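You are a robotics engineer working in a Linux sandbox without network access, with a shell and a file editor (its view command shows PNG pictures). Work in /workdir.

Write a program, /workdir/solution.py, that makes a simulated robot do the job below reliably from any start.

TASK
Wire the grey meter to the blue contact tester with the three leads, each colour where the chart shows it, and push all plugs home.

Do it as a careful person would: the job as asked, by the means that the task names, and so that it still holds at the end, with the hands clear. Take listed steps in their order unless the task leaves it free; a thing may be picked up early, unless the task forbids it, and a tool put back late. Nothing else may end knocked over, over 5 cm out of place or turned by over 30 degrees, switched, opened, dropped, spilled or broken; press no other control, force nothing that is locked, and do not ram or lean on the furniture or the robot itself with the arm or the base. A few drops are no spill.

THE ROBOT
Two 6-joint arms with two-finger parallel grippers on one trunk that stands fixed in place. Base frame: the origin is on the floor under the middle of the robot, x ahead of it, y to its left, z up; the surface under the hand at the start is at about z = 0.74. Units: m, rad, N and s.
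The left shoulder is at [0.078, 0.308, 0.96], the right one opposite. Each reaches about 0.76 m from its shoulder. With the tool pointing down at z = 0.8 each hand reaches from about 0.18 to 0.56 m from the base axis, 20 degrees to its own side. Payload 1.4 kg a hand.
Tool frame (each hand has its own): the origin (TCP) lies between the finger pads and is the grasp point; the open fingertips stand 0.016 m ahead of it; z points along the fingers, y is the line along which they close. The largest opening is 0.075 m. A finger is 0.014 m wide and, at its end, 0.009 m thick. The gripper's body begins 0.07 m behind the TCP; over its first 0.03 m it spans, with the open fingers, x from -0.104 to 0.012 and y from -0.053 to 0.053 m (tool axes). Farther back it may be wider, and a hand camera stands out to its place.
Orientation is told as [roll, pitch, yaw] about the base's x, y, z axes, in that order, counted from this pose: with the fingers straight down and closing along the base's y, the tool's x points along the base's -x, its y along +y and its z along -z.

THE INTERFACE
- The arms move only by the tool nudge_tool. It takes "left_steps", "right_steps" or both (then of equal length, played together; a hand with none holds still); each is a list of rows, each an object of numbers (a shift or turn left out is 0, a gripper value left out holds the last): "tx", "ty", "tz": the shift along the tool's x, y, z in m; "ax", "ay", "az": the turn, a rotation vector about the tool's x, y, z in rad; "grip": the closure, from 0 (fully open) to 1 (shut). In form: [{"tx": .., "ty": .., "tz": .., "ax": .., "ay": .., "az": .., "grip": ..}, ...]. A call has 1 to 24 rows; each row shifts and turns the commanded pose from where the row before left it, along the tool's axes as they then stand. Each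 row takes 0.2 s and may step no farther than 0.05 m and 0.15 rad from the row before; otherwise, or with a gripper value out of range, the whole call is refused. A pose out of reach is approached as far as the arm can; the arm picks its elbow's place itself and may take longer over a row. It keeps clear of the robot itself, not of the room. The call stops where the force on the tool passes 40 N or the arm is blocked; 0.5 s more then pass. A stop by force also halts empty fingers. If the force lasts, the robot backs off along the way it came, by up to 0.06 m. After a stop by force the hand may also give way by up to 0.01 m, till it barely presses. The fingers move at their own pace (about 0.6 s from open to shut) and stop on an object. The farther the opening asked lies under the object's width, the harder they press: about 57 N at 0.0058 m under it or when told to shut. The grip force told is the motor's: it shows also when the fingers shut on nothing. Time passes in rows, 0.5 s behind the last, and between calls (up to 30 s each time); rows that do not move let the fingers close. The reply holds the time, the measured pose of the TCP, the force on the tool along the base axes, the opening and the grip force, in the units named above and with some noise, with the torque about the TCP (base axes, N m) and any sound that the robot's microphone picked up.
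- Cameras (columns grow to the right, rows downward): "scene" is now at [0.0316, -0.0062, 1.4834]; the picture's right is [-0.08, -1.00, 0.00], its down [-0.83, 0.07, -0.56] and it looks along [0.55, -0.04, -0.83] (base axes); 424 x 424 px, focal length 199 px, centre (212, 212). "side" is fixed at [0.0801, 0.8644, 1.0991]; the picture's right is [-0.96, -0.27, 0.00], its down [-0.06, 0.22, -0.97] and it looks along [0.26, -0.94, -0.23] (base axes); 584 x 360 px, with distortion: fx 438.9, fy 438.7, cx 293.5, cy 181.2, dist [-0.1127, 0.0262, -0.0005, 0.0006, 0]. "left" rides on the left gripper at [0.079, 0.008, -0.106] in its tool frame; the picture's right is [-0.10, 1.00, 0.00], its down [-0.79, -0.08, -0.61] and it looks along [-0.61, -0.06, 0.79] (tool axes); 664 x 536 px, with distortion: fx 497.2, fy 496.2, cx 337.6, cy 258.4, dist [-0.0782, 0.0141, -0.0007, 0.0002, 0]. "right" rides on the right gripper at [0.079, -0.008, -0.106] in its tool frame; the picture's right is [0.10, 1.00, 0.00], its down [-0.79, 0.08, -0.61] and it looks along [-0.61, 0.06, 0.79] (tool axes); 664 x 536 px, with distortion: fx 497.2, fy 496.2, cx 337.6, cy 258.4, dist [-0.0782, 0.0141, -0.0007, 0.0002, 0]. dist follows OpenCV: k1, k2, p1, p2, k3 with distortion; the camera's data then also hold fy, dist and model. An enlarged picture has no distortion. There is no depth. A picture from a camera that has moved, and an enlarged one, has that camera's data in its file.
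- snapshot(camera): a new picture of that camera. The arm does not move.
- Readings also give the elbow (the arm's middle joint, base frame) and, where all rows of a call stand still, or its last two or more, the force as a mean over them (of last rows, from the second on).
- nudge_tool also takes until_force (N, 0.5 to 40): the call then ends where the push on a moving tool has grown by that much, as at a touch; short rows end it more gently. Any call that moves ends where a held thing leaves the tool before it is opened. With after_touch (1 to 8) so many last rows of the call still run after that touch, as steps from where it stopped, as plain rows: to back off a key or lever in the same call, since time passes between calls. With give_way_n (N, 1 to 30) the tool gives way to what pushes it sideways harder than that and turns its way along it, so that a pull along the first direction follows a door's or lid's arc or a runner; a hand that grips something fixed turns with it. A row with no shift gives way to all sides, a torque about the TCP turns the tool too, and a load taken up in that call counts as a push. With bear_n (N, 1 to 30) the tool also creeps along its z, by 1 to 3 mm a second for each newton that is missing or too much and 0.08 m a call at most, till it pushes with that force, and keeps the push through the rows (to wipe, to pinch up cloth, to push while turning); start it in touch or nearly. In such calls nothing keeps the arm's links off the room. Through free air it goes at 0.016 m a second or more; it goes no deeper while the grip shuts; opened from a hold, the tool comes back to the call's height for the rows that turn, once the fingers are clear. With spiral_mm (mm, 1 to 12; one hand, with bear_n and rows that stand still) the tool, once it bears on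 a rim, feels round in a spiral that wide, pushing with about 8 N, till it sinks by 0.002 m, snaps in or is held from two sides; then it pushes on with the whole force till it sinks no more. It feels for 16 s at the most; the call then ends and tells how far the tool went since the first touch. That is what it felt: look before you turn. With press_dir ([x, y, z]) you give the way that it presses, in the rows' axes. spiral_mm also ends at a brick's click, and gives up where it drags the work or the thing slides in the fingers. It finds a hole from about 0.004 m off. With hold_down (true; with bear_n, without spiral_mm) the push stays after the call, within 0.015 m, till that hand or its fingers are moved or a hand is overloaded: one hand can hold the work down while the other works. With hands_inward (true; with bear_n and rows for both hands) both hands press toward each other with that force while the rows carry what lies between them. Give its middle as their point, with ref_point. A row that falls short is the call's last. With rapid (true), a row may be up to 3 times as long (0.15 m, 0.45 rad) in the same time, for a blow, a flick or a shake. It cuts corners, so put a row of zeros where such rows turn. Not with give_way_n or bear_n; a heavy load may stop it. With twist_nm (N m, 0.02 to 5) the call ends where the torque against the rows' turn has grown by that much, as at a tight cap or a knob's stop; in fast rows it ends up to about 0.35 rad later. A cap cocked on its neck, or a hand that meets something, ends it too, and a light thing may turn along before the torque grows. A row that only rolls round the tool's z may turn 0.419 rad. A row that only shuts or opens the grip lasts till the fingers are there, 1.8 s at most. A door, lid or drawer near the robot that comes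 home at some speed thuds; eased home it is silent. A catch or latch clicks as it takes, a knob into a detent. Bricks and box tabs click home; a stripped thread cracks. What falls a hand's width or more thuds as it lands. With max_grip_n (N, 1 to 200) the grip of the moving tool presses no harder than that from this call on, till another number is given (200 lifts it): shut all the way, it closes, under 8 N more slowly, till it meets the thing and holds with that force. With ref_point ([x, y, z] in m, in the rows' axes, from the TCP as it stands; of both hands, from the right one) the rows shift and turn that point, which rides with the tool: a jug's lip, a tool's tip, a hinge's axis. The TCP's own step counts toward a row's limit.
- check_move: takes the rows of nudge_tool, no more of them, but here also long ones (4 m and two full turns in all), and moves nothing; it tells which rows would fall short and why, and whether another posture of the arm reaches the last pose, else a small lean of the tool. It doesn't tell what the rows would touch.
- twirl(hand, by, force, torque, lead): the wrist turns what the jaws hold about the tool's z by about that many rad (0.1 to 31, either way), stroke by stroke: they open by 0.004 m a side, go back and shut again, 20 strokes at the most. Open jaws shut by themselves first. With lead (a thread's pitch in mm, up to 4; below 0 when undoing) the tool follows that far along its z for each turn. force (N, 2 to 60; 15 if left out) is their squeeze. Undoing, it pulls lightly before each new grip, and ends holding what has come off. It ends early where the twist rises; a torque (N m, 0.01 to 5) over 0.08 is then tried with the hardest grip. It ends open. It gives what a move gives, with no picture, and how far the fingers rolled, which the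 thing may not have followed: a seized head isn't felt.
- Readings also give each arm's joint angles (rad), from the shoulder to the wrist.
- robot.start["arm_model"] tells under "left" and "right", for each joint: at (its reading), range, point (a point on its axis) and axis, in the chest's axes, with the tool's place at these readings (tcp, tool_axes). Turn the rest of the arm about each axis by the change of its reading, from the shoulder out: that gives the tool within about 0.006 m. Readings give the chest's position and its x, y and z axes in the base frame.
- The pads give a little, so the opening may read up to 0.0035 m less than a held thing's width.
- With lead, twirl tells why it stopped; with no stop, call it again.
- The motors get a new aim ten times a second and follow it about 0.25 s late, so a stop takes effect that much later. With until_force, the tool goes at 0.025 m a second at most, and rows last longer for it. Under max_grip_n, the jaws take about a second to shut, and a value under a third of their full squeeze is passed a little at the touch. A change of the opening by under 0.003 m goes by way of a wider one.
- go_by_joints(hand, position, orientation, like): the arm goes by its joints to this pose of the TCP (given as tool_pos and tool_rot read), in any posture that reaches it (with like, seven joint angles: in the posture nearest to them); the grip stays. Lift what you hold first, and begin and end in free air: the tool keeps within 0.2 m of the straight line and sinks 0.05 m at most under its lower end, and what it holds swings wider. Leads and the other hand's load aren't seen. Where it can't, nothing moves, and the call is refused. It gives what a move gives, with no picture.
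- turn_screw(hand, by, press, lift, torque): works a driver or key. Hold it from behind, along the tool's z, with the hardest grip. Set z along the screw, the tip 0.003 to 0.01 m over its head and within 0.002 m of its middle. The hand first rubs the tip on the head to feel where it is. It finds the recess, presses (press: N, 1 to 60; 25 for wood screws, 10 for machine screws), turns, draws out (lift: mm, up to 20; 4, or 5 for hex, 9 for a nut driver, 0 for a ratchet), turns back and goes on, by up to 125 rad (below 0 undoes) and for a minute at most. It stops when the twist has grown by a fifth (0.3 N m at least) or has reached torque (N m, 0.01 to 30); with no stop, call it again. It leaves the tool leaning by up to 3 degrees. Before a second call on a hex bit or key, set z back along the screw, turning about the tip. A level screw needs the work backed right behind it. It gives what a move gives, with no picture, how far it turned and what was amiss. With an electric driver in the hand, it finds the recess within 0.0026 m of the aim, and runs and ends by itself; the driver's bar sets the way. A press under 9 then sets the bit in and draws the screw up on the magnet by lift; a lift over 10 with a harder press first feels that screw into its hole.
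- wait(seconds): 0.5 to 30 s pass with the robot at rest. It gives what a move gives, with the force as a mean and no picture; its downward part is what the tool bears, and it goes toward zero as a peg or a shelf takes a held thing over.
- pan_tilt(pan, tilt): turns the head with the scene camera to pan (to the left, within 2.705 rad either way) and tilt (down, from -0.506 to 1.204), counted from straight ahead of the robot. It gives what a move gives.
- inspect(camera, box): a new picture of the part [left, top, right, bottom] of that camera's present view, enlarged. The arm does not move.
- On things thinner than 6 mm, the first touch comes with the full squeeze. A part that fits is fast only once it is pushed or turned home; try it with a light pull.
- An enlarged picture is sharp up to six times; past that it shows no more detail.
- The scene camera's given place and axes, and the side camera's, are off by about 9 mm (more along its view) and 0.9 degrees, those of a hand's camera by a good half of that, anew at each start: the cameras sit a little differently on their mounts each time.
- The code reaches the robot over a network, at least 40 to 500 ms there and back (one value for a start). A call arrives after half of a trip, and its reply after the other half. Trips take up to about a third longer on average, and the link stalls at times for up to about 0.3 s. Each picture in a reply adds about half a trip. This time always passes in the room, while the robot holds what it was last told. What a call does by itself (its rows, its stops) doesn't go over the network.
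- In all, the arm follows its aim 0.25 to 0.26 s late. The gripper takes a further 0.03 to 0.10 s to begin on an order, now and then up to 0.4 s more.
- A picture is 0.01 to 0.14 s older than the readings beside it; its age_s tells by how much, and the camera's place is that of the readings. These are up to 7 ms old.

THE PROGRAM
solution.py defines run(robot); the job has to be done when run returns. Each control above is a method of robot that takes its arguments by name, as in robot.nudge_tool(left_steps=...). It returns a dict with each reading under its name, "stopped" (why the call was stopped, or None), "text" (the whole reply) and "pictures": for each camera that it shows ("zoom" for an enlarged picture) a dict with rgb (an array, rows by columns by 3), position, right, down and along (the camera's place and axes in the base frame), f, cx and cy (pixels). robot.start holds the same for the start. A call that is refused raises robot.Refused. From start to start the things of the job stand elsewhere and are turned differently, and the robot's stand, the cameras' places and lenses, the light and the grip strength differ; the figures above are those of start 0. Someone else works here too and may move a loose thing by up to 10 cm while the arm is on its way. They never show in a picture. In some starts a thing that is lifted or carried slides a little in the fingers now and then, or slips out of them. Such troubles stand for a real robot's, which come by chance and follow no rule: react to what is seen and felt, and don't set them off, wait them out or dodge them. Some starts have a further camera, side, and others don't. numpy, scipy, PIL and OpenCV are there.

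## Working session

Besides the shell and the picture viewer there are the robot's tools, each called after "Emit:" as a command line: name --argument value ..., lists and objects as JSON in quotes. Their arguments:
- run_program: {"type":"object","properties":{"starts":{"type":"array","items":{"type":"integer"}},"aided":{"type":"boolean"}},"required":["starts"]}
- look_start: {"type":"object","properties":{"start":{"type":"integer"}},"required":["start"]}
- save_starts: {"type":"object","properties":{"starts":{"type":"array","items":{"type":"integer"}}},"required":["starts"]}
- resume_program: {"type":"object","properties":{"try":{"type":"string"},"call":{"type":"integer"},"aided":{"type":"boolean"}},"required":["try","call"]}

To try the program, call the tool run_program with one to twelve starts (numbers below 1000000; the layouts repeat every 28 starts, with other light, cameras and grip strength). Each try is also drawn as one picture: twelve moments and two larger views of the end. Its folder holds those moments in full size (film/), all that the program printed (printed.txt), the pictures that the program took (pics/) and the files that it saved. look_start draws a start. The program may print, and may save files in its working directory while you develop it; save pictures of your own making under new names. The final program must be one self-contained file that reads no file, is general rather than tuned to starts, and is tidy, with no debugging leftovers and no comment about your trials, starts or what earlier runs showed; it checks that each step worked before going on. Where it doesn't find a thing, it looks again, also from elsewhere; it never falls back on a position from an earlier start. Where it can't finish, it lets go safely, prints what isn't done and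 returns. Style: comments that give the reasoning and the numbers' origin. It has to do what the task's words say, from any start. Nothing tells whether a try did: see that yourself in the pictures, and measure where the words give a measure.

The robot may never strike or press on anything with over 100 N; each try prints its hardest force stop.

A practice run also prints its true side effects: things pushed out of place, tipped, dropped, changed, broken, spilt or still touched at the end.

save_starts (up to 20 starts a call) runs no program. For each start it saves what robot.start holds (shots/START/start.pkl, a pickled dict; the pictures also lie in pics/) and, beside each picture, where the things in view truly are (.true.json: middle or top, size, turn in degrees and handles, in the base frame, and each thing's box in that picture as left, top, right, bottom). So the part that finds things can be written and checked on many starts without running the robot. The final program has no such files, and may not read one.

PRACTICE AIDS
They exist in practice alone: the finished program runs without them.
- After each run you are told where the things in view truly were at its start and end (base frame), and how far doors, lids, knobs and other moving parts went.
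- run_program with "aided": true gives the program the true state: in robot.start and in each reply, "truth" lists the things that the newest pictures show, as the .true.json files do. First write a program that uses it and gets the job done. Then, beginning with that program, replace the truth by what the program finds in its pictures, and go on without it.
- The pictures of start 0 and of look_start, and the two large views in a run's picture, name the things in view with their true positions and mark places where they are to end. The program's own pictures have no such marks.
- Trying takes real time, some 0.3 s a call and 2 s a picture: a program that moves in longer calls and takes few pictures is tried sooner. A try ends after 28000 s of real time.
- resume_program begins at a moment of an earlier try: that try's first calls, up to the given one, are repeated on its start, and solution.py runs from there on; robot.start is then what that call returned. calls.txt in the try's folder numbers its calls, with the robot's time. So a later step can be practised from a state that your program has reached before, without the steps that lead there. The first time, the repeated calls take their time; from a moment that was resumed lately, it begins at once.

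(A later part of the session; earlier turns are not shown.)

```bash
cd /workdir && sed -n 1,420p src/60_job.py
```

```text
# ---------------------------------------------------------------- grasps

Job = collections.namedtuple("Job", "colour box socket")
Loose = collections.namedtuple("Loose", "score colour frame ground")      # what looks like a plug, and where seen
# kind: "plug" if the plug can go into its socket as it is taken, "carry" if it must be laid somewhere else
# first, "drag" if only its lead can be taken, "push" if it stands in its socket. thing: the frame of the plug or
# of that piece of lead. grasp: the tool in that frame once the fingers are shut. skew: by how much the hand comes
# down turned from that.
Plan = collections.namedtuple("Plan", "cost kind hand thing grasp skew opening")
NO_PLAN = Plan(np.inf, *[None] * 6)

OPENING = 22 * MM                     # 4 mm to spare on each side of a plug, and clear of the next socket
ENTERED = 3 * MM - PIN                # with the body's front nearer the face than this, the pin is in its hole
GRIP_DEPTH = FLAT - 1.5 * MM          # fingertips that touch the table show 1.5 mm over it
HOLDING = (10.5 * MM, 13.8 * MM)      # a plug held by its flats reads 12 mm


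def tip_height(tool):
    return apply(tool, [TIP, TIP * [-1, 1, 1]])[:, 2].min()


def grasp_at(lean, back, depth=GRIP_DEPTH):
    """The tool in a plug's frame, so far behind the body's front, with its tips this deep under the axis."""
    return pose(leaning(lean), [-back, 0, -depth - tip_height(pose(leaning(lean)))])


def overhang(grasp, box):
    """How far the fingers stand out ahead of the plug's body, under the height of this box's top."""
    points = apply(grasp, FINGER)
    return points[points[:, 2] < BOX_TOP[box] + 1.6 * MM, 0].max()


def plugging_grasps(box, clear=2.7 * MM, bite=7.5 * MM):
    """(drawback, grasp) for plugging in, with the fingers this clear of the face when the plug is home, as far
    as the pads' bite on its body allows. The fingers are wide, so the hand has to lean; by more than 45 degrees,
    the camera would lie on the table. Where the plate is in the camera's way, a hand at 16 to 18 degrees passes
    over both the plate and the low tester, but sets the pin in only part of the way."""
    for drawback, lean in [(0, 45)] if box == "meter" else [(0, 40), (0.15, 45), (0.3, 35), (1.5, 17), (2, 16)]:
        grasp = grasp_at(lean * DEG, 0)
        pads = apply(grasp, TIP * [-1, 1, 1])[0]
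        yield drawback, shift(-min(overhang(grasp, box) + clear, BODY - bite + pads)) @ grasp


def carrying_grasps(back, depth):
    """Grasps from either end that only serve to move a plug, with the pads this far behind its front."""
    for lean, way in itertools.product(np.array([15, 0, 30, 45, -8]) * DEG, (0, np.pi)):
        yield level([-back, 0, 0], way) @ grasp_at(lean, TIP[2] * np.sin(lean), depth)


def skewed(grasp, skew):
    """The grasp turned about the place where the pads meet the plug. Shutting turns the plug to them."""
    pads = apply(grasp, [0, 0, 10 * MM]) * [1, 1, 0]
    return level(pads, skew) @ shift(*-pads) @ grasp


def under_fingers(grasp):
    """Which places along a plug lie where the fingers come down; leaning fingers take more room."""
    return np.abs(ALONG - apply(grasp, TIP * [0, 0, 1])[0]) < (10 + 14 * abs(grasp[0, 2])) * MM


def way_out(over, grasp):
    """How far to slide a gripped plug along itself so that a lead that lies over it slips off its pin, or ends
    80 mm behind its front. Lifted at once, the plug would take that lead along."""
    places, pads = ALONG[over > 0.5], apply(grasp, TIP * [0, 0, 1])[0]
    if not len(places):
        return 0.0
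    nearest = places[np.abs(places - pads).argmin()]
    return nearest + 80 * MM if nearest < pads else nearest - PIN - 12 * MM


AHEAD = pose(leaning(0))              # turns a tool's frame so that its x points ahead


def cost_of(option):
    return option[0]


def above(frame, *heights):
    return [shift(z=height * MM) @ frame for height in heights]


def around(plug, margin):
    return apply(plug, cuboid((REAR - TAIL - margin, margin), (-FLAT - margin, FLAT + margin), (-FLAT, FLAT)))


# ---------------------------------------------------------------- the job

class Wiring:
    ROUNDS = 36                       # six plugs, and plenty to spare for moving them and trying again

    def __init__(self, robot):
        self.robot = robot
        hands = [Hand(robot, side) for side in ("left", "right")]
        self.room = Room(hands)
        # The head starts facing the work. An arm that stands behind it neither reaches the work nor hides it,
        # and may have a wall close by: it stays where it is.
        self.hands = [hand for hand in hands
                      if abs(bearing_of(hand.chain.points[0]) - robot.start["head pan, tilt"][0]) < 100 * DEG]
        self.jobs = []
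        self.begun = []                   # the jobs whose plug stands in its socket but has not snapped home
        self.head_error = np.zeros(3)     # where the head sees the boxes, less where the hands do
        self.shifted = set()              # the boxes that the head has found moved, until a hand has seen them
        self.ground = None                # the table as the head saw it last
        self.loose = []                   # what looks like a plug on the table
        self.searched = []                # points of the table at which a hand has looked in vain
        self.setbacks = []                # (frame, kind, cost): what has not worked at a plug that lay there
        self.taken_at = None              # where the hand stood when it shut on the plug that it holds

    def open_jobs(self):
        return [job for job in self.jobs if job not in self.room.seated and job not in self.begun]

    # ------------------------------------------------------------ getting to know the room

    def park(self, but=None, style=0):
        """Raise the hands out of the head's view, with their cameras turned inward. They swing inward only,
        since a wall may stand close beside the robot. The other styles hide other parts of the view."""
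        swing, radius, height, lean, roll = ((15, 0.25, 1.45, 95, 90), (0, 0.31, 1.38, 75, 90), (10, 0.31, 1.3, 75, 45))[style]
        for hand in self.hands:
            inward = -np.sign(hand.chain.points[0][1])
            goal = level([*hand.chain.points[0][:2], height], inward * swing * DEG) \
                @ pose(leaning(lean * DEG) @ turn([0, 0, inward * roll * DEG]), [radius, 0, 0])
            if hand is but or np.abs(hand.pose - goal).max() < 0.1:
                continue
            if self.room.wall is None:
                ends = hand.chain.solve([hand.read, goal])[0]
                hand.move(*[hand.chain.forward(angles)[0] for angles in np.linspace(*ends, 13)[1:]], step=45 * MM)
            else:
                self.room.travel(hand, goal)

    def find_boxes(self):
        """The boxes, the wall and the chart, as the head sees them. True once all are known."""
        room = self.room
        whole = View(self.robot.snapshot(camera="scene")["pictures"]["scene"])
        # Both the tester and the chart's panel are blue; thrown onto the table the tester is the nearer.
        patches = [whole.on_plane(patch[0], UP * SOCKET_Z, UP) for patch in blue_patches(whole.rgb)]
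        if not patches:
            return False
        near = min(patches, key=np.linalg.norm)
        view = enlarged(self.robot, apply(level(near, bearing_of(near)),
                                          cuboid((-0.25, 0.1), (-0.3, 0.4), (-0.045, 0))))
        room.boxes = boxes_in(view, near)
        if len(room.boxes) < 2:
            return False
        meter, tester = room.boxes["meter"], room.boxes["tester"]
        middle = level([*(meter + tester)[:2, 3] / 2, TABLE], heading_of(meter + tester))
        patch, _ = view.flatten(grid(middle, 0, np.arange(-0.14, -0.03, 0.005), 1, np.arange(-0.2, 0.2, 0.005)))
        wall = wall_in(view, middle, np.median(patch, axis=(0, 1)))
        room.wall = middle @ shift(y=-0.7) if wall is None else wall
        room.middle = level(middle[:3, 3], heading_of(room.wall))
        room.front = front_in(view, room.middle)
        if not self.jobs:
            frame = room.middle @ shift(0.2)                  # the chart hangs just behind the boxes
            chart = chart_in(enlarged(self.robot, apply(frame, cuboid((0, 0), (-0.35, 0.35), (0.15, 0.45)))), frame)
            self.jobs = [Job(colour, box, socket) for colour, sockets in (chart or {}).items()
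                         for box, socket in zip(("meter", "tester"), sockets)]
        return bool(self.jobs)

    def study_face(self, hand, name):
        """Look at a bare face from close by. This levels the hand and keeps the face's pattern. Returns where
        the hand's readings put the face, less where the head does; None if the hand does not get there."""
        room, box = self.room, self.room.boxes[name]
        stations = room.easiest(hand, [
            box @ level([0, side, 0], swing * DEG) @ pose(leaning(lean * DEG), [-back, 0, height])
            for lean, back, height in ((35, 0.11, 0.11), (25, 0.11, 0.14), (15, 0.06, 0.11))
            for swing in (0, 15, -15, 30, -30) for side in (0, 0.04, -0.04)], 20 * MM)
        if not stations:
            return None
        for station in stations[:3]:
            room.travel(hand, station)
            if not hand.mount_known:
                hand.find_mount(hand.look())
            view = hand.look(apply(box, cuboid((0, 0), (-0.14, 0.14), (-0.06, 0.05))))
            for _, frame, pixels in socket_rows(view, box[:3, 3], 0.17):
                frame = fit_rings(view, frame, pixels) if face_name(view, frame) == name else None
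                if frame is not None:
                    room.faces.setdefault(name, Face(view, frame))
                    hand.level_on(frame, box)
                    return hand.offset * [1, 1, 0]
        raise Trouble(f"the {hand.side} hand does not see the {name}'s sockets")

    def get_ready(self):
        """Find the boxes, read the chart, and level each hand on the box on its side. Where only one arm
        reaches the boxes, it studies both."""
        room = self.room
        for hand in self.hands:
            hand.find_mount(View(self.robot.start["pictures"][hand.side]))
        pan, tilt = self.robot.start["head pan, tilt"]
        for style, aside in ((0, 0), (1, 0.15), (2, -0.15), (0, 0.6), (0, -0.6), (1, 0)):
            try:
                self.park(style=style)
                if aside or room.boxes:
                    self.robot.pan_tilt(pan=pan + aside, tilt=tilt)
                for hand in self.hands:
                    if not hand.mount_known:
                        hand.find_mount(hand.look())
                if not self.find_boxes():
                    continue
                errors = []
                for name, hands in (("meter", self.hands), ("tester", self.hands[::-1])):
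                    for hand in hands:
                        error = self.study_face(hand, name)
                        if error is not None:
                            errors.append(error)
                            self.park()
                            break
                # The head's error is much the same for both boxes, unless one was moved meanwhile.
                if len(errors) == 2 and np.linalg.norm(errors[0] - errors[1]) < 35 * MM:
                    self.head_error = -np.mean(errors, axis=0)
                    fix = shift(*-self.head_error)
                    room.wall, room.middle = fix @ room.wall, fix @ room.middle
                    room.boxes = {name: fix @ frame for name, frame in room.boxes.items()}
                    for hand in self.able():
                        hand.offset = hand.offset + self.head_error
                    return True
            except Trouble as trouble:
                print(f"Looking again: {trouble}.")
        return False

    def survey(self):
        """Check that the boxes are still in place, see which sockets hold their plugs, and find the loose ones."""
        room = self.room
        self.park()
        view = enlarged(self.robot, apply(room.middle, cuboid((-0.28, 0.14), (-0.47, 0.47), (0, 0))))
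        view.frame = shift(*-self.head_error) @ view.frame
        faces = {name: room.faces[name].search(view, frame) for name, frame in room.boxes.items()}
        for name, seen in faces.items():
            if seen is not None:
                place = view.on_plane(view.pixels(seen[:3, 3]), UP * SOCKET_Z, UP)
                if np.linalg.norm(place - room.boxes[name][:3, 3]) > 15 * MM:
                    trace("MOVED", name, eul(room.boxes[name]), eul(level(place, heading_of(seen))))
                    room.boxes[name] = level(place, heading_of(seen))
                    self.shifted.add(name)
        self.ground = Ground(view, (room.middle @ shift(-0.05))[:3, 3], 0.5, room, self.hands)
        self.begun = []
        for job in [job for job in self.jobs if faces[job.box] is not None]:
            # A plug in its socket shows with 0.85 or more, an empty socket with 0.2 at most.
            share = plug_shows(view, faces[job.box] @ shift(y=SOCKET_Y[job.socket]), job.colour, self.ground.table)
            trace("seated", tuple(job), share)
            if job in room.seated and share < 0.3:
                print(f"The {job.colour} plug is no longer in the {job.box}.")
                room.seated.remove(job)
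            elif job not in room.seated and share > 0.7:
                self.begun.append(job)
        for job in self.open_jobs():
            self.choose_roll(job)
        self.loose = []
        self.note_plugs(self.ground)
        trace("loose", [(colour, round(score, 2), *eul(f)[[0, 1, 5]].round().tolist()) for score, colour, f, _ in self.loose])

    def note_plugs(self, ground):
        """Add what a picture shows of the colours that are still wanted, except where a hand saw nothing."""
        for colour in sorted({job.colour for job in self.open_jobs()}):
            for score, plug in ground.plugs(colour):
                if score > 0.6 and self.setback(plug, "absent", 10 * MM) < 2 and not any(
                        other.colour == colour and distance(plug, other.frame) < 35 * MM for other in self.loose):
                    self.loose.append(Loose(float(score), colour, plug, ground))

    def missing(self):
        """The colours of which fewer plugs are plain to see than are still wanted."""
        return list(collections.Counter(job.colour for job in self.open_jobs())
                    - collections.Counter(plug.colour for plug in self.loose if plug.score > 0.68))

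    def setback(self, plug, kind, within=30 * MM):
        return sum(cost for frame, other, cost in self.setbacks if other == kind and distance(plug, frame) < within)

    # ------------------------------------------------------------ planning

    def able(self):
        return [hand for hand in self.hands if hand.levelled]

    def plugging_poses(self, job, grasp):
        socket, deepest = self.room.socket(job), max(overhang(grasp, job.box) + 2.7 * MM, 0)
        return [socket @ shift(-back, 0, up) @ grasp for back, up in ((deepest, 0), (30 * MM, 0), (35 * MM, 40 * MM))]

    def plugging_strain(self, hand, job, grasp):
        return self.room.strain(hand, self.plugging_poses(job, grasp), OPENING, 1.5 * MM)

    def choose_roll(self, job):
        """The pin is round, so the hand may roll away from a box that stands close beside the socket. It should
        have 8 mm to spare on either side."""
        best = (np.inf, 0.0)
        for roll in np.array([0, 12, -12, 24, -24]) * DEG:
            self.room.rolls[job] = roll
            for hand, (drawback, grasp) in itertools.product(self.able(), plugging_grasps(job.box)):
                cost = drawback + abs(roll) / (12 * DEG)
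                if cost + 0.8 < best[0]:                              # the face alone makes a strain of 0.8
                    poses = [shift(*side * self.room.boxes[job.box][:3, 1]) @ frame
                             for frame in self.plugging_poses(job, grasp) for side in (-8 * MM, 8 * MM)]
                    lack = max(-self.room.margins(hand, poses, OPENING)[1].min(), 0)
                    best = min(best, (cost + self.plugging_strain(hand, job, grasp) + min(lack / (2 * MM), 4), roll))
        self.room.rolls[job] = best[1]

    def picking(self, kind, hand, thing, grasp, cost):
        """The best plan to take a lying thing into this grasp. Up to a skew of 40 degrees the fingers turn a
        plug to its flats; with more they may hold it by its corners, which still does to carry it."""
        best = NO_PLAN
        for degrees in sorted(range(-40, 41, 10) if kind == "plug" else range(-60, 61, 10), key=abs):
            least, skew = cost + abs(degrees) / 12, degrees * DEG
            if least < best.cost:
                opening = OPENING + 16 * MM * abs(np.tan(skew))       # a skewed plug takes more room
                strain = self.room.strain(hand, above(thing @ skewed(grasp, skew), 0, 25, 50), opening)
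                best = min(best, Plan(least + strain, kind, hand, thing, grasp, skew, opening), key=cost_of)
        return best

    def dragging(self, colour, piece, ground, hands, cost):
        """The best plan to take this piece of lead. A lead that crosses there covers a seventh of the patch."""
        cost += 25 * ground.litter(piece, (-15, 15), (-11, 11), colour) \
            + sum(12 * ground.litter(piece, (-15, 15), sides) for sides in ((11, 22), (-22, -11)))
        return min((self.picking("drag", hand, piece, grasp, cost)
                    for hand in hands for grasp in carrying_grasps(0, CABLE - 0.3 * MM)), key=cost_of)

    def plan(self, job, plug, ground, hands, kinds):
        """The best way to get at a plug for this job; None if there is none. The fixed costs (5.5 and 8) stand
        for the further steps and risks of carrying and dragging. Other leads must not come between the fingers:
        one that lies over the plug (for 4 mm of its length or more) is left before or behind them, and over
        one that runs beside it (for more than 12 mm) they shut 4.5 mm higher. Such grasps only do for carrying."""
        best, (over, beside) = NO_PLAN, ground.leads_at(plug, job.colour)
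        for hand, (drawback, grasp) in itertools.product(hands if "plug" in kinds else [], plugging_grasps(job.box)):
            zone = under_fingers(grasp)
            cost = drawback + self.setback(plug, "plug") + 2 * over[zone].sum() + max(beside[zone].sum() - 12, 0) / 2
            if cost < best.cost:
                cost += self.plugging_strain(hand, job, grasp)
                best = min(best, self.picking("plug", hand, plug, grasp, cost), key=cost_of)
        depth = GRIP_DEPTH - 4.5 * MM * (beside[(ALONG > REAR - TAIL) & (ALONG < 5 * MM)].sum() > 4)
        for back, drawback in ((BODY / 2, 0), (3 * MM, 0.7), (BODY - 3 * MM, 0.7)) if "carry" in kinds else ():
            for hand, grasp in itertools.product(hands, carrying_grasps(back, depth)):
                # A hand that faces away from the boxes can lay the plug down in few places.
                away = (plug @ grasp @ AHEAD)[:3, 0] @ self.room.middle[:3, 0] < 0
                cost = 5.5 + drawback + 1.5 * away + self.setback(plug, "carry") + over[under_fingers(grasp)].sum()
                if cost < best.cost:
                    best = min(best, self.picking("carry", hand, plug, grasp, cost), key=cost_of)
        for i, piece in enumerate(ground.lead(job.colour, plug) if "drag" in kinds else []):
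            cost = 8 + self.setback(plug, "drag") + 0.1 * i
            if i >= 2 and cost < best.cost:
                best = min(best, self.dragging(job.colour, piece, ground, hands, cost), key=cost_of)
        return best if best.cost < np.inf else None

    def pushing(self, job, hands):
        """The best plan to push home a plug that stands in its socket: from so far back that the fingers stay
        5 mm clear of the face, by its tail if need be."""
        socket = self.room.socket(job)
        return min((Plan(drawback + self.plugging_strain(hand, job, grasp), "push", hand, socket, grasp, 0.0, OPENING)
                    for hand in hands for drawback, grasp in plugging_grasps(job.box, 5 * MM, -TAIL)), key=cost_of)

    def choose(self, plugs, kinds=("plug", "carry", "drag")):
        """(job, plug, plan) to go on with: a plug that is plain to see, easy to take and clear of other
        leads, and of these one near the middle, where the leads of seated plugs will come to hang. Each
        end of a lead goes to the nearer box, so that no lead is looped."""
        options = []
        for score, colour, plug, ground in plugs:
            job = min((job for job in self.open_jobs() if job.colour == colour),
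                      key=lambda job: distance(plug, self.room.boxes[job.box]))
            if min(self.plugging_strain(hand, job, grasp)
                   for hand in self.able() for _, grasp in plugging_grasps(job.box)) == np.inf:
                continue
            plan = self.plan(job, plug, ground, self.able(), kinds)
            if plan is not None:
                aside = abs((inverse(self.room.middle) @ plug)[1, 3])
                options.append((8 * max(0.75 - score, 0) + 0.1 * plan.cost + 4 * aside
                                + 2 * self.setback(plug, "absent", 10 * MM), job, plug, plan))
        return min(options, key=cost_of)[1:] if options else None

    def best_place(self, job, places):
        """Of these (cost, plug's frame, poses that the hand must take for it, hand), the last pose for the
        place from which the plug is best taken up again, or else comes nearest to its socket. None if the hand
        reaches none."""
        best = (np.inf, None)
        for cost, spot, poses, hand in sorted(places, key=cost_of):
            if cost < best[0] and self.room.gaps(apply(spot, PLUG)).min() > 20 * MM:
                cost += self.room.strain(hand, poses, OPENING)
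                if cost < best[0]:
                    plan = self.plan(job, spot, self.ground, self.able(), ("plug",))
                    cost += 12 + 20 * distance(spot, self.room.socket(job)) if plan is None else plan.cost
                    cost += 3 * (not self.room.in_sight(self.ground.eye, apply(spot, [REAR, 0, 0])))
                    best = min(best, (cost, poses[-1]), key=cost_of)
        return best[1]

    # ------------------------------------------------------------ picking and laying down

    def look_down(self, hand, point, heading):
        stations = self.room.lookouts(hand, point, heading)
        if not stations:
            raise Trouble(f"the {hand.side} hand cannot look there")
        self.room.travel(hand, stations[0])

    def see_plug(self, hand, colour, plug, reach, swing):
        """The pose of the lying plug that the hand's camera shows near this one, and the ground round it."""
        view = hand.look(around(plug, reach))
        ground = Ground(view, apply(plug, [-BODY / 2, 0, 0]), reach + 70 * MM, self.room, [hand])
        seen = lying_plug(view, ground, colour, plug, reach, swing)
        if seen is None:
            raise Trouble(f"the hand's camera does not show the {colour} plug")
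        return seen, ground

    def search(self, everywhere):
        """Look with the hands for the plugs that the head misses: where the plate or a box hides the table from
        it, or else everywhere. Returns what to go on with, if anything."""
        room, wanted = self.room, self.missing()
        points = grid(shift(z=FLAT) @ room.middle, 0, np.arange(-0.24, 0.13, 0.04), 1, np.arange(-0.5, 0.5, 0.04))
        points = points[room.on_table(points) & (room.gaps(points + 0.07 * UP) > 8 * MM)]
        points = sorted(points, key=lambda point: (not self.ground.hides(point), np.linalg.norm(point)))
        for point in points if everywhere else filter(self.ground.hides, points):
            hand = min(self.able(), key=lambda hand: np.linalg.norm(hand.chain.points[0] - point))
            bearing = bearing_of(point - hand.chain.points[0])
            if any(np.linalg.norm(point - other) < 70 * MM for other in self.searched) \
                    or not room.lookouts(hand, point, bearing):
                continue
            self.searched.append(point)
            self.park(but=hand)
            self.look_down(hand, point, bearing)
            known = len(self.loose)
            self.note_plugs(Ground(hand.look(), point, 0.16, room, [hand]))
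            trace("search", point, [(colour, round(score, 2), *eul(f)[[0, 1, 5]].round().tolist()) for score, colour, f, _ in self.loose[known:]])
            choice = self.choose(plug for plug in self.loose[known:] if everywhere or plug.colour in wanted)
            if choice:
                self.searched.pop()
                return choice
        return None

    def pick(self, job, plug, plan):
```

```bash
cd /workdir && sed -n 420,790p src/60_job.py
```

```text
    def pick(self, job, plug, plan):
        """Take up the plug, after two closer looks. Returns the plan that was carried out."""
        hand, spot = plan.hand, plug
        hand.grip(plan.opening)
        self.look_down(hand, apply(plug, [-BODY / 2, 0, 0]), heading_of(plug @ skewed(plan.grasp, plan.skew) @ AHEAD))
        try:
            plug, ground = self.see_plug(hand, job.colour, plug, 45 * MM, 180)
        except Trouble:
            self.setbacks += [(spot, "absent", 1), (spot, "plug", 5), (spot, "carry", 5)]
            raise
        for _ in range(2):
            plan = self.plan(job, plug, ground, [hand], ("plug", "carry"))
            if plan is None:
                break
            slide = way_out(ground.leads_at(plan.thing, job.colour)[0], plan.grasp)
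            hand.grip(plan.opening)
            self.room.travel(hand, *above(plug @ skewed(plan.grasp, plan.skew), 30))
            plug, _ = self.see_plug(hand, job.colour, plug, 18 * MM, 20)
            trace("plan", plan.kind, plan.cost, plan.skew / DEG, eul(plan.grasp), "slide", slide * 1000, *[float(x[under_fingers(plan.grasp)].sum()) for x in ground.leads_at(plan.thing, job.colour)])
            if self.room.strain(hand, [plug @ skewed(plan.grasp, plan.skew)], plan.opening, 0) < np.inf:
                self.take(job, plug, plan, slide)
                return plan
        self.setbacks += [(spot, "plug", 8), (spot, "carry", 8)]
        raise Trouble(f"the fingers have no room at the {job.colour} plug")

    def take(self, job, plug, plan, slide):
        """Shut the fingers on the plug, slide it this far along itself if there is room, and lift it."""
        hand, askew = plan.hand, skewed(plan.grasp, plan.skew)
        high = hand.lower(plug @ askew, 0.5 * MM + GRIP_DEPTH + tip_height(plan.grasp))
        if high > 8 * MM:
            raise Trouble(f"the fingers came down on something beside the {job.colour} plug")
        hand.grip(0)
        trace("grip", high * 1000, hand.opening * 1000, hand.force)
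        by_flats = HOLDING[0] < hand.opening < HOLDING[1]
        if not (by_flats or (abs(plan.skew) > 45 * DEG and HOLDING[0] < hand.opening)):
            raise Trouble(f"the fingers did not get the {job.colour} plug")
        hand.held = hand.taken = inverse(plan.grasp if by_flats else askew)
        self.taken_at = hand.pose
        for length in slide * np.array([1, 0.7, 0.4] if slide else []):
            goal = shift(*length * plug[:3, 0] + 2 * MM * UP) @ hand.pose
            room, gap, _ = self.room.margins(hand, [goal], hand.opening, hand.held)
            if room[0] > 0.03 and gap[0] > 6 * MM:
                hand.move(goal, step=10 * MM, limit=SNAG)
                self.taken_at = shift(z=-2 * MM) @ goal
                break
        hand.move(*above(hand.pose, 45), limit=SNAG)
        if plan.kind == "plug":
            self.check_held(hand, job.colour)

    def check_held(self, hand, colour):
        """Measure how the plug sits in the fingers; it may have slid or slipped out."""
        view = hand.look(around(hand.pose @ hand.held, 8 * MM))
        if hand.opening < HOLDING[0]:
            raise Trouble(f"the {colour} plug slipped out of the fingers")
        plug, fit = held_plug(view, hand.pose @ hand.held)
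        if covered(view, plug, colour) > 0.15:
            trace("covered", covered(view, plug, colour))
            raise Caught(f"another lead lies between the fingers with the {colour} plug")
        # The picture tells the distance from the camera only to 2.5 mm. Unless the plug has slid, it sits at
        # the pads as it was taken: to 2.5 mm lengthwise, and to 1 mm in height, since the table was felt.
        pads = apply(inverse(hand.taken), [0, 0, 10 * MM]) * [1, 0, 0]
        slides = np.linspace(-6, 6, 49)[:, None] * MM * unit(apply(plug, [REAR, 0, 0]) - view.frame[:3, 3])
        off = (apply(inverse(hand.pose @ hand.taken), apply(plug, pads) + slides) - pads) / [2.5 * MM, 2.5 * MM, MM]
        costs = ((slides / (2.5 * MM)) ** 2).sum(1) + 4 * np.log1p((off ** 2).sum(1) / 4)
        hand.held = inverse(hand.pose) @ shift(*slides[costs.argmin()]) @ plug
        trace("held", eul(inverse(hand.held))[[0, 1, 2, 4]], "slide", (costs.argmin() - 24) / 4, fit, covered(view, plug, colour))

    def lay_down(self, hand, job):
        """Lay the held plug on a bare part of the table, from where it can be plugged in."""
        room, places = self.room, []
        lean = np.arctan2(hand.held[2, 0], abs(hand.held[0, 0]))
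        for x, y, heading in itertools.product((-0.05, -0.08, -0.11), np.arange(-0.3, 0.31, 0.03), range(-120, 121, 20)):
            spot = room.middle @ level([x, y, FLAT], heading * DEG)
            # A plug that has slid in the fingers must not make the hand lean more than the camera allows.
            target = spot @ pose(turn([0, max(lean - 45 * DEG, 0), 0])) @ inverse(hand.held)
            lowest = min(tip_height(target), apply(target @ hand.held, BODY_CORNERS)[:, 2].min())
            cost = 20 * self.ground.litter(spot, (-50, 15), (-25, 25)) + abs(heading) / 60 + 4 * distance(spot, hand.pose)
            places.append((cost, spot, above(shift(z=TABLE + 0.5 * MM - lowest) @ target, 35, 0), hand))
        target = self.best_place(job, places)
        if target is None:
            raise Trouble("there is no free place for the plug")
        self.set_down(hand, target)

    def set_down(self, hand, target):
        self.room.travel(hand, *above(target, 35))
        hand.lower(target)
        self.release(hand)

    def release(self, hand):
        hand.grip(max(hand.opening, HOLDING[1]) + 12 * MM)
        hand.held = None
        hand.move(*above(hand.pose, 35))

    def drag(self, job, plug, plan):
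        """Draw a plug that the fingers cannot get at over the table by its lead, gently held."""
        hand, piece = plan.hand, plan.thing
        hand.grip(plan.opening)
        self.look_down(hand, piece[:3, 3], heading_of(piece @ skewed(plan.grasp, plan.skew) @ AHEAD))
        ground = Ground(hand.look(around(piece @ shift(BODY / 2), 45 * MM)), piece[:3, 3], 80 * MM, self.room, [hand])
        plan = NO_PLAN
        for along in (0, -15, 15, -30):
            found = ground.lead_at(job.colour, [piece @ level([along * MM, side * MM, 0], bend * DEG) @ shift(7 * MM)
                                                for side in range(-18, 19) for bend in range(-30, 31, 10)])
            if found is not None:
                plan = min(plan, self.dragging(job.colour, found @ shift(-7 * MM), ground, [hand], abs(along) / 30),
                           key=cost_of)
        if plan is NO_PLAN:
            raise Trouble(f"the hand finds no place to take the {job.colour} lead")
        piece, target, places = plan.thing, plan.thing @ skewed(plan.grasp, plan.skew), []
        per_metre = -15 if self.ground.hides(plug[:3, 3]) else 5      # a plug out of sight may lie far behind
        for length, bend in itertools.product(np.arange(0.04, 0.17, 0.02), np.arange(-75, 76, 15) * DEG):
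            # The plug trails the hand, so it ends on the line from the hand to where it lies now.
            way = -length * turn(UP * bend) @ piece[:3, 0]
            end = piece[:3, 3] + way
            ahead = unit((plug[:3, 3] - end) * [1, 1, 0])
            spot = level(end + ahead * distance(plug, piece) + UP * (FLAT - CABLE), bearing_of(ahead))
            if self.room.on_table(end) and self.room.gaps(np.linspace(plug[:3, 3], spot[:3, 3], 9)).min() > 0:
                places.append((per_metre * length + abs(bend) + 10 * self.ground.litter(spot, (-40, -10), (-22, 22)), spot,
                               [shift(*way * share + UP * 10 * MM) @ target for share in (0.3, 0.6, 1)], hand))
        goal = self.best_place(job, places)
        if goal is None:
            raise Trouble(f"there is no room to draw the {job.colour} lead")
        hand.grip(plan.opening)
        self.room.travel(hand, *above(target, 25))
        high = hand.lower(target, 0.3 * MM, 8 * MM)           # a lead's picture does not tell its height
        hand.grip(2 * MM)
        trace("drag", high * 1000, hand.opening * 1000, eul(target), eul(goal), plan.cost)
        if not 2.3 * MM < hand.opening < 5.5 * MM:
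            raise Trouble(f"the fingers did not get the {job.colour} lead alone")
        hand.move(*above(hand.pose, 10))
        hand.move(shift(z=high) @ goal, step=10 * MM, limit=SNAG)
        self.release(hand)

    # ------------------------------------------------------------ plugging in

    def see_socket(self, hand, job, reach):
        """Level the hand on the face. If the box was moved, which is more than the readings are off from
        posture to posture, bring its frame up to date instead and return True."""
        box, face = self.room.boxes[job.box], self.room.faces[job.box]
        view = hand.look()
        seen = face.track(view, box, reach)
        if seen is None:
            seen = face.search(view, box)
            seen = None if seen is None else face.track(view, seen, 12 * MM)
        if seen is None:
            raise Trouble(f"the {job.box}'s face is not in sight")
        trace("face", eul(inverse(box) @ seen))
        moved = job.box in self.shifted or distance(seen, box) > 18 * MM
        if moved:
            self.room.boxes[job.box] = level([*seen[:2, 3], SOCKET_Z], heading_of(seen))
            self.shifted.discard(job.box)
        hand.level_on(seen, self.room.boxes[job.box])
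        return moved

    def come_before(self, hand, job, grasp):
        """Bring the hand before and above the socket, and look at the face; again if the box was moved."""
        for reach in (20 * MM, 10 * MM):
            self.room.travel(hand, self.room.socket(job) @ shift(-35 * MM, 0, 40 * MM) @ grasp)
            if not self.see_socket(hand, job, reach):
                break

    def line_up(self, hand, job):
        """The frame along whose x the held plug goes in. It is the socket's, unless the plug has tipped in the
        fingers so that the hand would have no room: the pin has some degrees of play in its hole."""
        options = []
        for pitch in range(-4, 5):
            socket = self.room.socket(job) @ pose(turn([0, pitch * DEG, 0]))
            poses = [socket @ shift(-back * MM) @ inverse(hand.held) for back in (28, 11)]
            room, gap, height = (margin.min() for margin in self.room.margins(hand, poses, hand.opening))
            if room > 0.03 and gap > 0 and height > 10 * MM:
                options.append((abs(pitch) / 2 + max(4 - gap / MM, 0), socket))
        if not options:
            raise Trouble(f"the {job.colour} plug cannot go in as it is held")
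        trace("line", eul(inverse(self.room.socket(job)) @ min(options, key=cost_of)[1])[4], min(options, key=cost_of)[0])
        return min(options, key=cost_of)[1]

    def push(self, hand, job, socket):
        """Push the plug along this frame's x, harder where it does not go on, until it snaps home or the fingers
        are at the face. It slides with 5 to 10 N and snaps at about 14 N; with 21 N a box may turn. Returns
        where the body's front stands before the face (0 is home)."""
        grasp, force = inverse(hand.held), 2
        # Under load the readings run some 2 mm ahead of the fingers.
        deepest = min(2 * MM - overhang(inverse(self.room.socket(job)) @ socket @ grasp, job.box), 4 * MM)
        lead = (hand.aim - hand.read)[:3, 3]
        depth = (inverse(socket) @ hand.pose @ hand.held)[0, 3]
        while not hand.snapped and depth < deepest:
            against, *aside = -hand.force @ socket[:3, :3]
            if max(force + 4, against) > (18.5 if depth > ENTERED else 14) or np.hypot(*aside) > 16:
                break
            goal = socket @ shift(depth + MM)
            hand.press(goal @ grasp, goal[:3, 3], socket[:3, 0] * force, lead)
            place = (inverse(socket) @ hand.pose @ hand.held)[:3, 3]
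            trace("push", force, place * 1000, socket[:3, :3].T @ hand.force, "snap" * hand.snapped)
            if place[0] < ENTERED:                            # not yet in the hole: keep the pin before it
                lead = lead - 0.5 * socket[:3, 1:3] @ place[1:]
            force += 1.5 * (place[0] - depth < 0.8 * MM)
            depth = place[0]
        goal = socket @ shift(depth)
        hand.press(goal @ grasp, goal[:3, 3], np.zeros(3), lead)
        trace("relax", (inverse(socket) @ hand.pose @ hand.held)[:3, 3] * 1000, socket[:3, :3].T @ hand.force)
        return depth

    def draw_out(self, hand, job):
        """Straight back, in case the pin is in its hole."""
        hand.move(shift(*-25 * MM * self.room.socket(job)[:3, 0]) @ hand.pose, step=5 * MM)

    def plug_in(self, hand, job):
        def station(socket, back):
            return socket @ shift(-back * MM) @ inverse(hand.held)
        self.come_before(hand, job, inverse(hand.held))
        self.check_held(hand, job.colour)
        hand.move(station(self.line_up(hand, job), 28), limit=SNAG)
        self.see_socket(hand, job, 10 * MM)
        hand.snapped = False
        try:
            # The hole takes a pin from about 1.5 mm off. The camera looks along the plug from above, so it
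            # tells left from right well and the height less well: if the pin stands on the rim, try that.
            for up in (0, 0, -1.5, 1.5, -3, 3):
                hand.settle(station(self.line_up(hand, job), 21), MM)
                self.check_held(hand, job.colour)
                self.see_socket(hand, job, 6 * MM)
                socket = shift(z=up * MM) @ self.line_up(hand, job)
                hand.settle(station(socket, 17), 0.5 * MM)
                depth = self.push(hand, job, socket)
                if hand.snapped or (depth > ENTERED and self.stays_in(hand, job)):
                    break
            else:
                raise Trouble(f"the {job.colour} plug does not go into its socket")
        except Trouble:
            if not hand.snapped:
                self.draw_out(hand, job)
                raise
        self.push_home(hand, job, (inverse(self.room.socket(job)) @ hand.pose @ hand.held)[0, 3])

    def stays_in(self, hand, job):
        """Whether the pictures show the pin so far in its hole that the fingers may let go. A pin that stands
        on the rim lets the hand go on too, by tipping the plug."""
        self.check_held(hand, job.colour)
        self.see_socket(hand, job, 6 * MM)
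        plug = inverse(self.room.socket(job)) @ hand.pose @ hand.held
        trace("stays", eul(plug))
        return plug[0, 3] > 5 * MM - PIN and np.hypot(*plug[1:3, 3]) < 2.5 * MM and abs(plug[2, 0]) < 6 * DEG

    def push_home(self, hand, job, depth):
        """Until the plug, which stands in its socket at this depth, has snapped home: take it farther back
        and push again. Then let go and rise."""
        try:
            for _ in range(3):
                if hand.snapped:
                    break
                hand.grip(OPENING)
                hand.held = None
                self.see_socket(hand, job, 6 * MM)
                plan = self.pushing(job, [hand])
                plug = plan.thing @ shift(min(depth, -2 * MM))
                hand.settle(plug @ plan.grasp, 0.7 * MM)
                hand.grip(0)
                trace("regrip", hand.opening * 1000, eul(plan.grasp), depth * 1000, plan.cost)
                if hand.opening < 2 * CABLE:
                    raise Trouble(f"the fingers missed the {job.colour} plug in its socket")
                hand.held = hand.taken = inverse(hand.pose) @ plug
                depth = self.push(hand, job, plan.thing)
            if not hand.snapped:
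                raise Trouble(f"the {job.colour} plug does not snap home")
        except Trouble:
            if not hand.snapped:
                self.draw_out(hand, job)
                raise
        hand.grip(OPENING)
        hand.held = None
        self.room.seated.add(job)
        print(f"The {job.colour} plug has snapped into the {job.box}'s socket {job.socket + 1}.")
        hand.move(shift(*-12 * MM * self.room.socket(job)[:3, 0] + 45 * MM * UP) @ hand.pose, step=10 * MM)

    def take_up_again(self, job, plan):
        """Go back to a plug that stands in its socket, between 2 and 10 mm short of home, and push it home."""
        hand, depth = plan.hand, -6 * MM
        hand.grip(OPENING)
        self.come_before(hand, job, plan.grasp)
        for height in (25 * MM, 0):
            hand.move(self.room.socket(job) @ shift(depth, 0, height) @ plan.grasp, limit=SNAG)
            self.see_socket(hand, job, 10 * MM)
        hand.snapped, self.taken_at = False, None
        self.push_home(hand, job, depth)

    # ------------------------------------------------------------ the whole

    def let_go(self, hand, job, caught):
        """After a trouble: lay down what the hand still holds, and free the fingers. What is caught goes back
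        to where it came from."""
        ways = [lambda: self.lay_down(hand, job)]
        if self.taken_at is not None:
            ways.append(lambda: self.set_down(hand, self.taken_at))
        for way in ways[::-1] if caught else ways:
            if hand.held is not None and hand.opening > 2 * CABLE:
                try:
                    way()
                except Trouble as trouble:
                    print(f"Laying the plug down did not work: {trouble}.")
        if hand.shut:
            self.release(hand)

    def attempt(self, job, plug, plan):
        """Carry out a plan. What did not work at this plug costs more the next time, so that other ways are
        tried in turn."""
        trace("JOB", tuple(job), plan.hand.side, eul(plug), plan.kind, plan.cost)
        self.park(but=plan.hand)
        try:
            if plan.kind == "drag":
                self.drag(job, plug, plan)
            elif plan.kind == "push":
                self.take_up_again(job, plan)
            elif self.pick(job, plug, plan).kind == "carry":
                self.lay_down(plan.hand, job)
            else:
                self.plug_in(plan.hand, job)
        except Exception as trouble:      # a fit that breaks down on an odd picture is a trouble like any other
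            print(f"Trying again: {trouble}.")
            trace("EXC", "" if isinstance(trouble, Trouble) else traceback.format_exc())
            caught = isinstance(trouble, Caught) and plan.hand.opening > HOLDING[0]
            self.setbacks.append((plug, "plug", 8 * caught))
            self.let_go(plan.hand, job, caught)
        finally:
            self.setbacks.append((plug, plan.kind, 3 * (job not in self.room.seated)))

    def next_step(self):
        """(job, plug, plan) to go on with; None if nothing more can be done."""
        for job in self.begun:
            plan = self.pushing(job, self.able())
            if plan.cost + self.setback(plan.thing, "push") < 12:     # three or four tries
                return job, plan.thing, plan
        if not self.open_jobs():
            return None
        # A hidden plug comes first, before other leads are laid over it.
        choice = (self.missing() and self.search(False)) or self.choose(self.loose)
        # What no hand gets at is drawn out by its lead, from where that runs out of the head's sight.
        choice = choice or self.choose(
            (Loose(0.75, colour, end, self.ground) for colour in {job.colour for job in self.open_jobs()}
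             for end in self.ground.lost_ends(colour)
             if self.setback(end, "drag") < 9 and all(distance(end, self.room.socket(job)) > 0.1 for job in self.jobs)),
            ("drag",))
        if not choice:
            self.searched = []
        return choice or self.search(True)

    def work(self):
        if not self.get_ready():
            print("Not done: the boxes or the chart were not found, so nothing is wired.")
            return
        for _ in range(self.ROUNDS):
            try:
                self.survey()
                choice = self.next_step()
                if choice is None:
                    break
                self.attempt(*choice)
            except Exception as trouble:
                print(f"Looking again: {trouble}.")
                trace("EXC", "" if isinstance(trouble, Trouble) else traceback.format_exc())
        for job in self.jobs:
            if job not in self.room.seated:
                print(f"Not done: the {job.colour} plug is not home in the {job.box}'s socket {job.socket + 1}.")


def run(robot):
    Wiring(robot).work()
```

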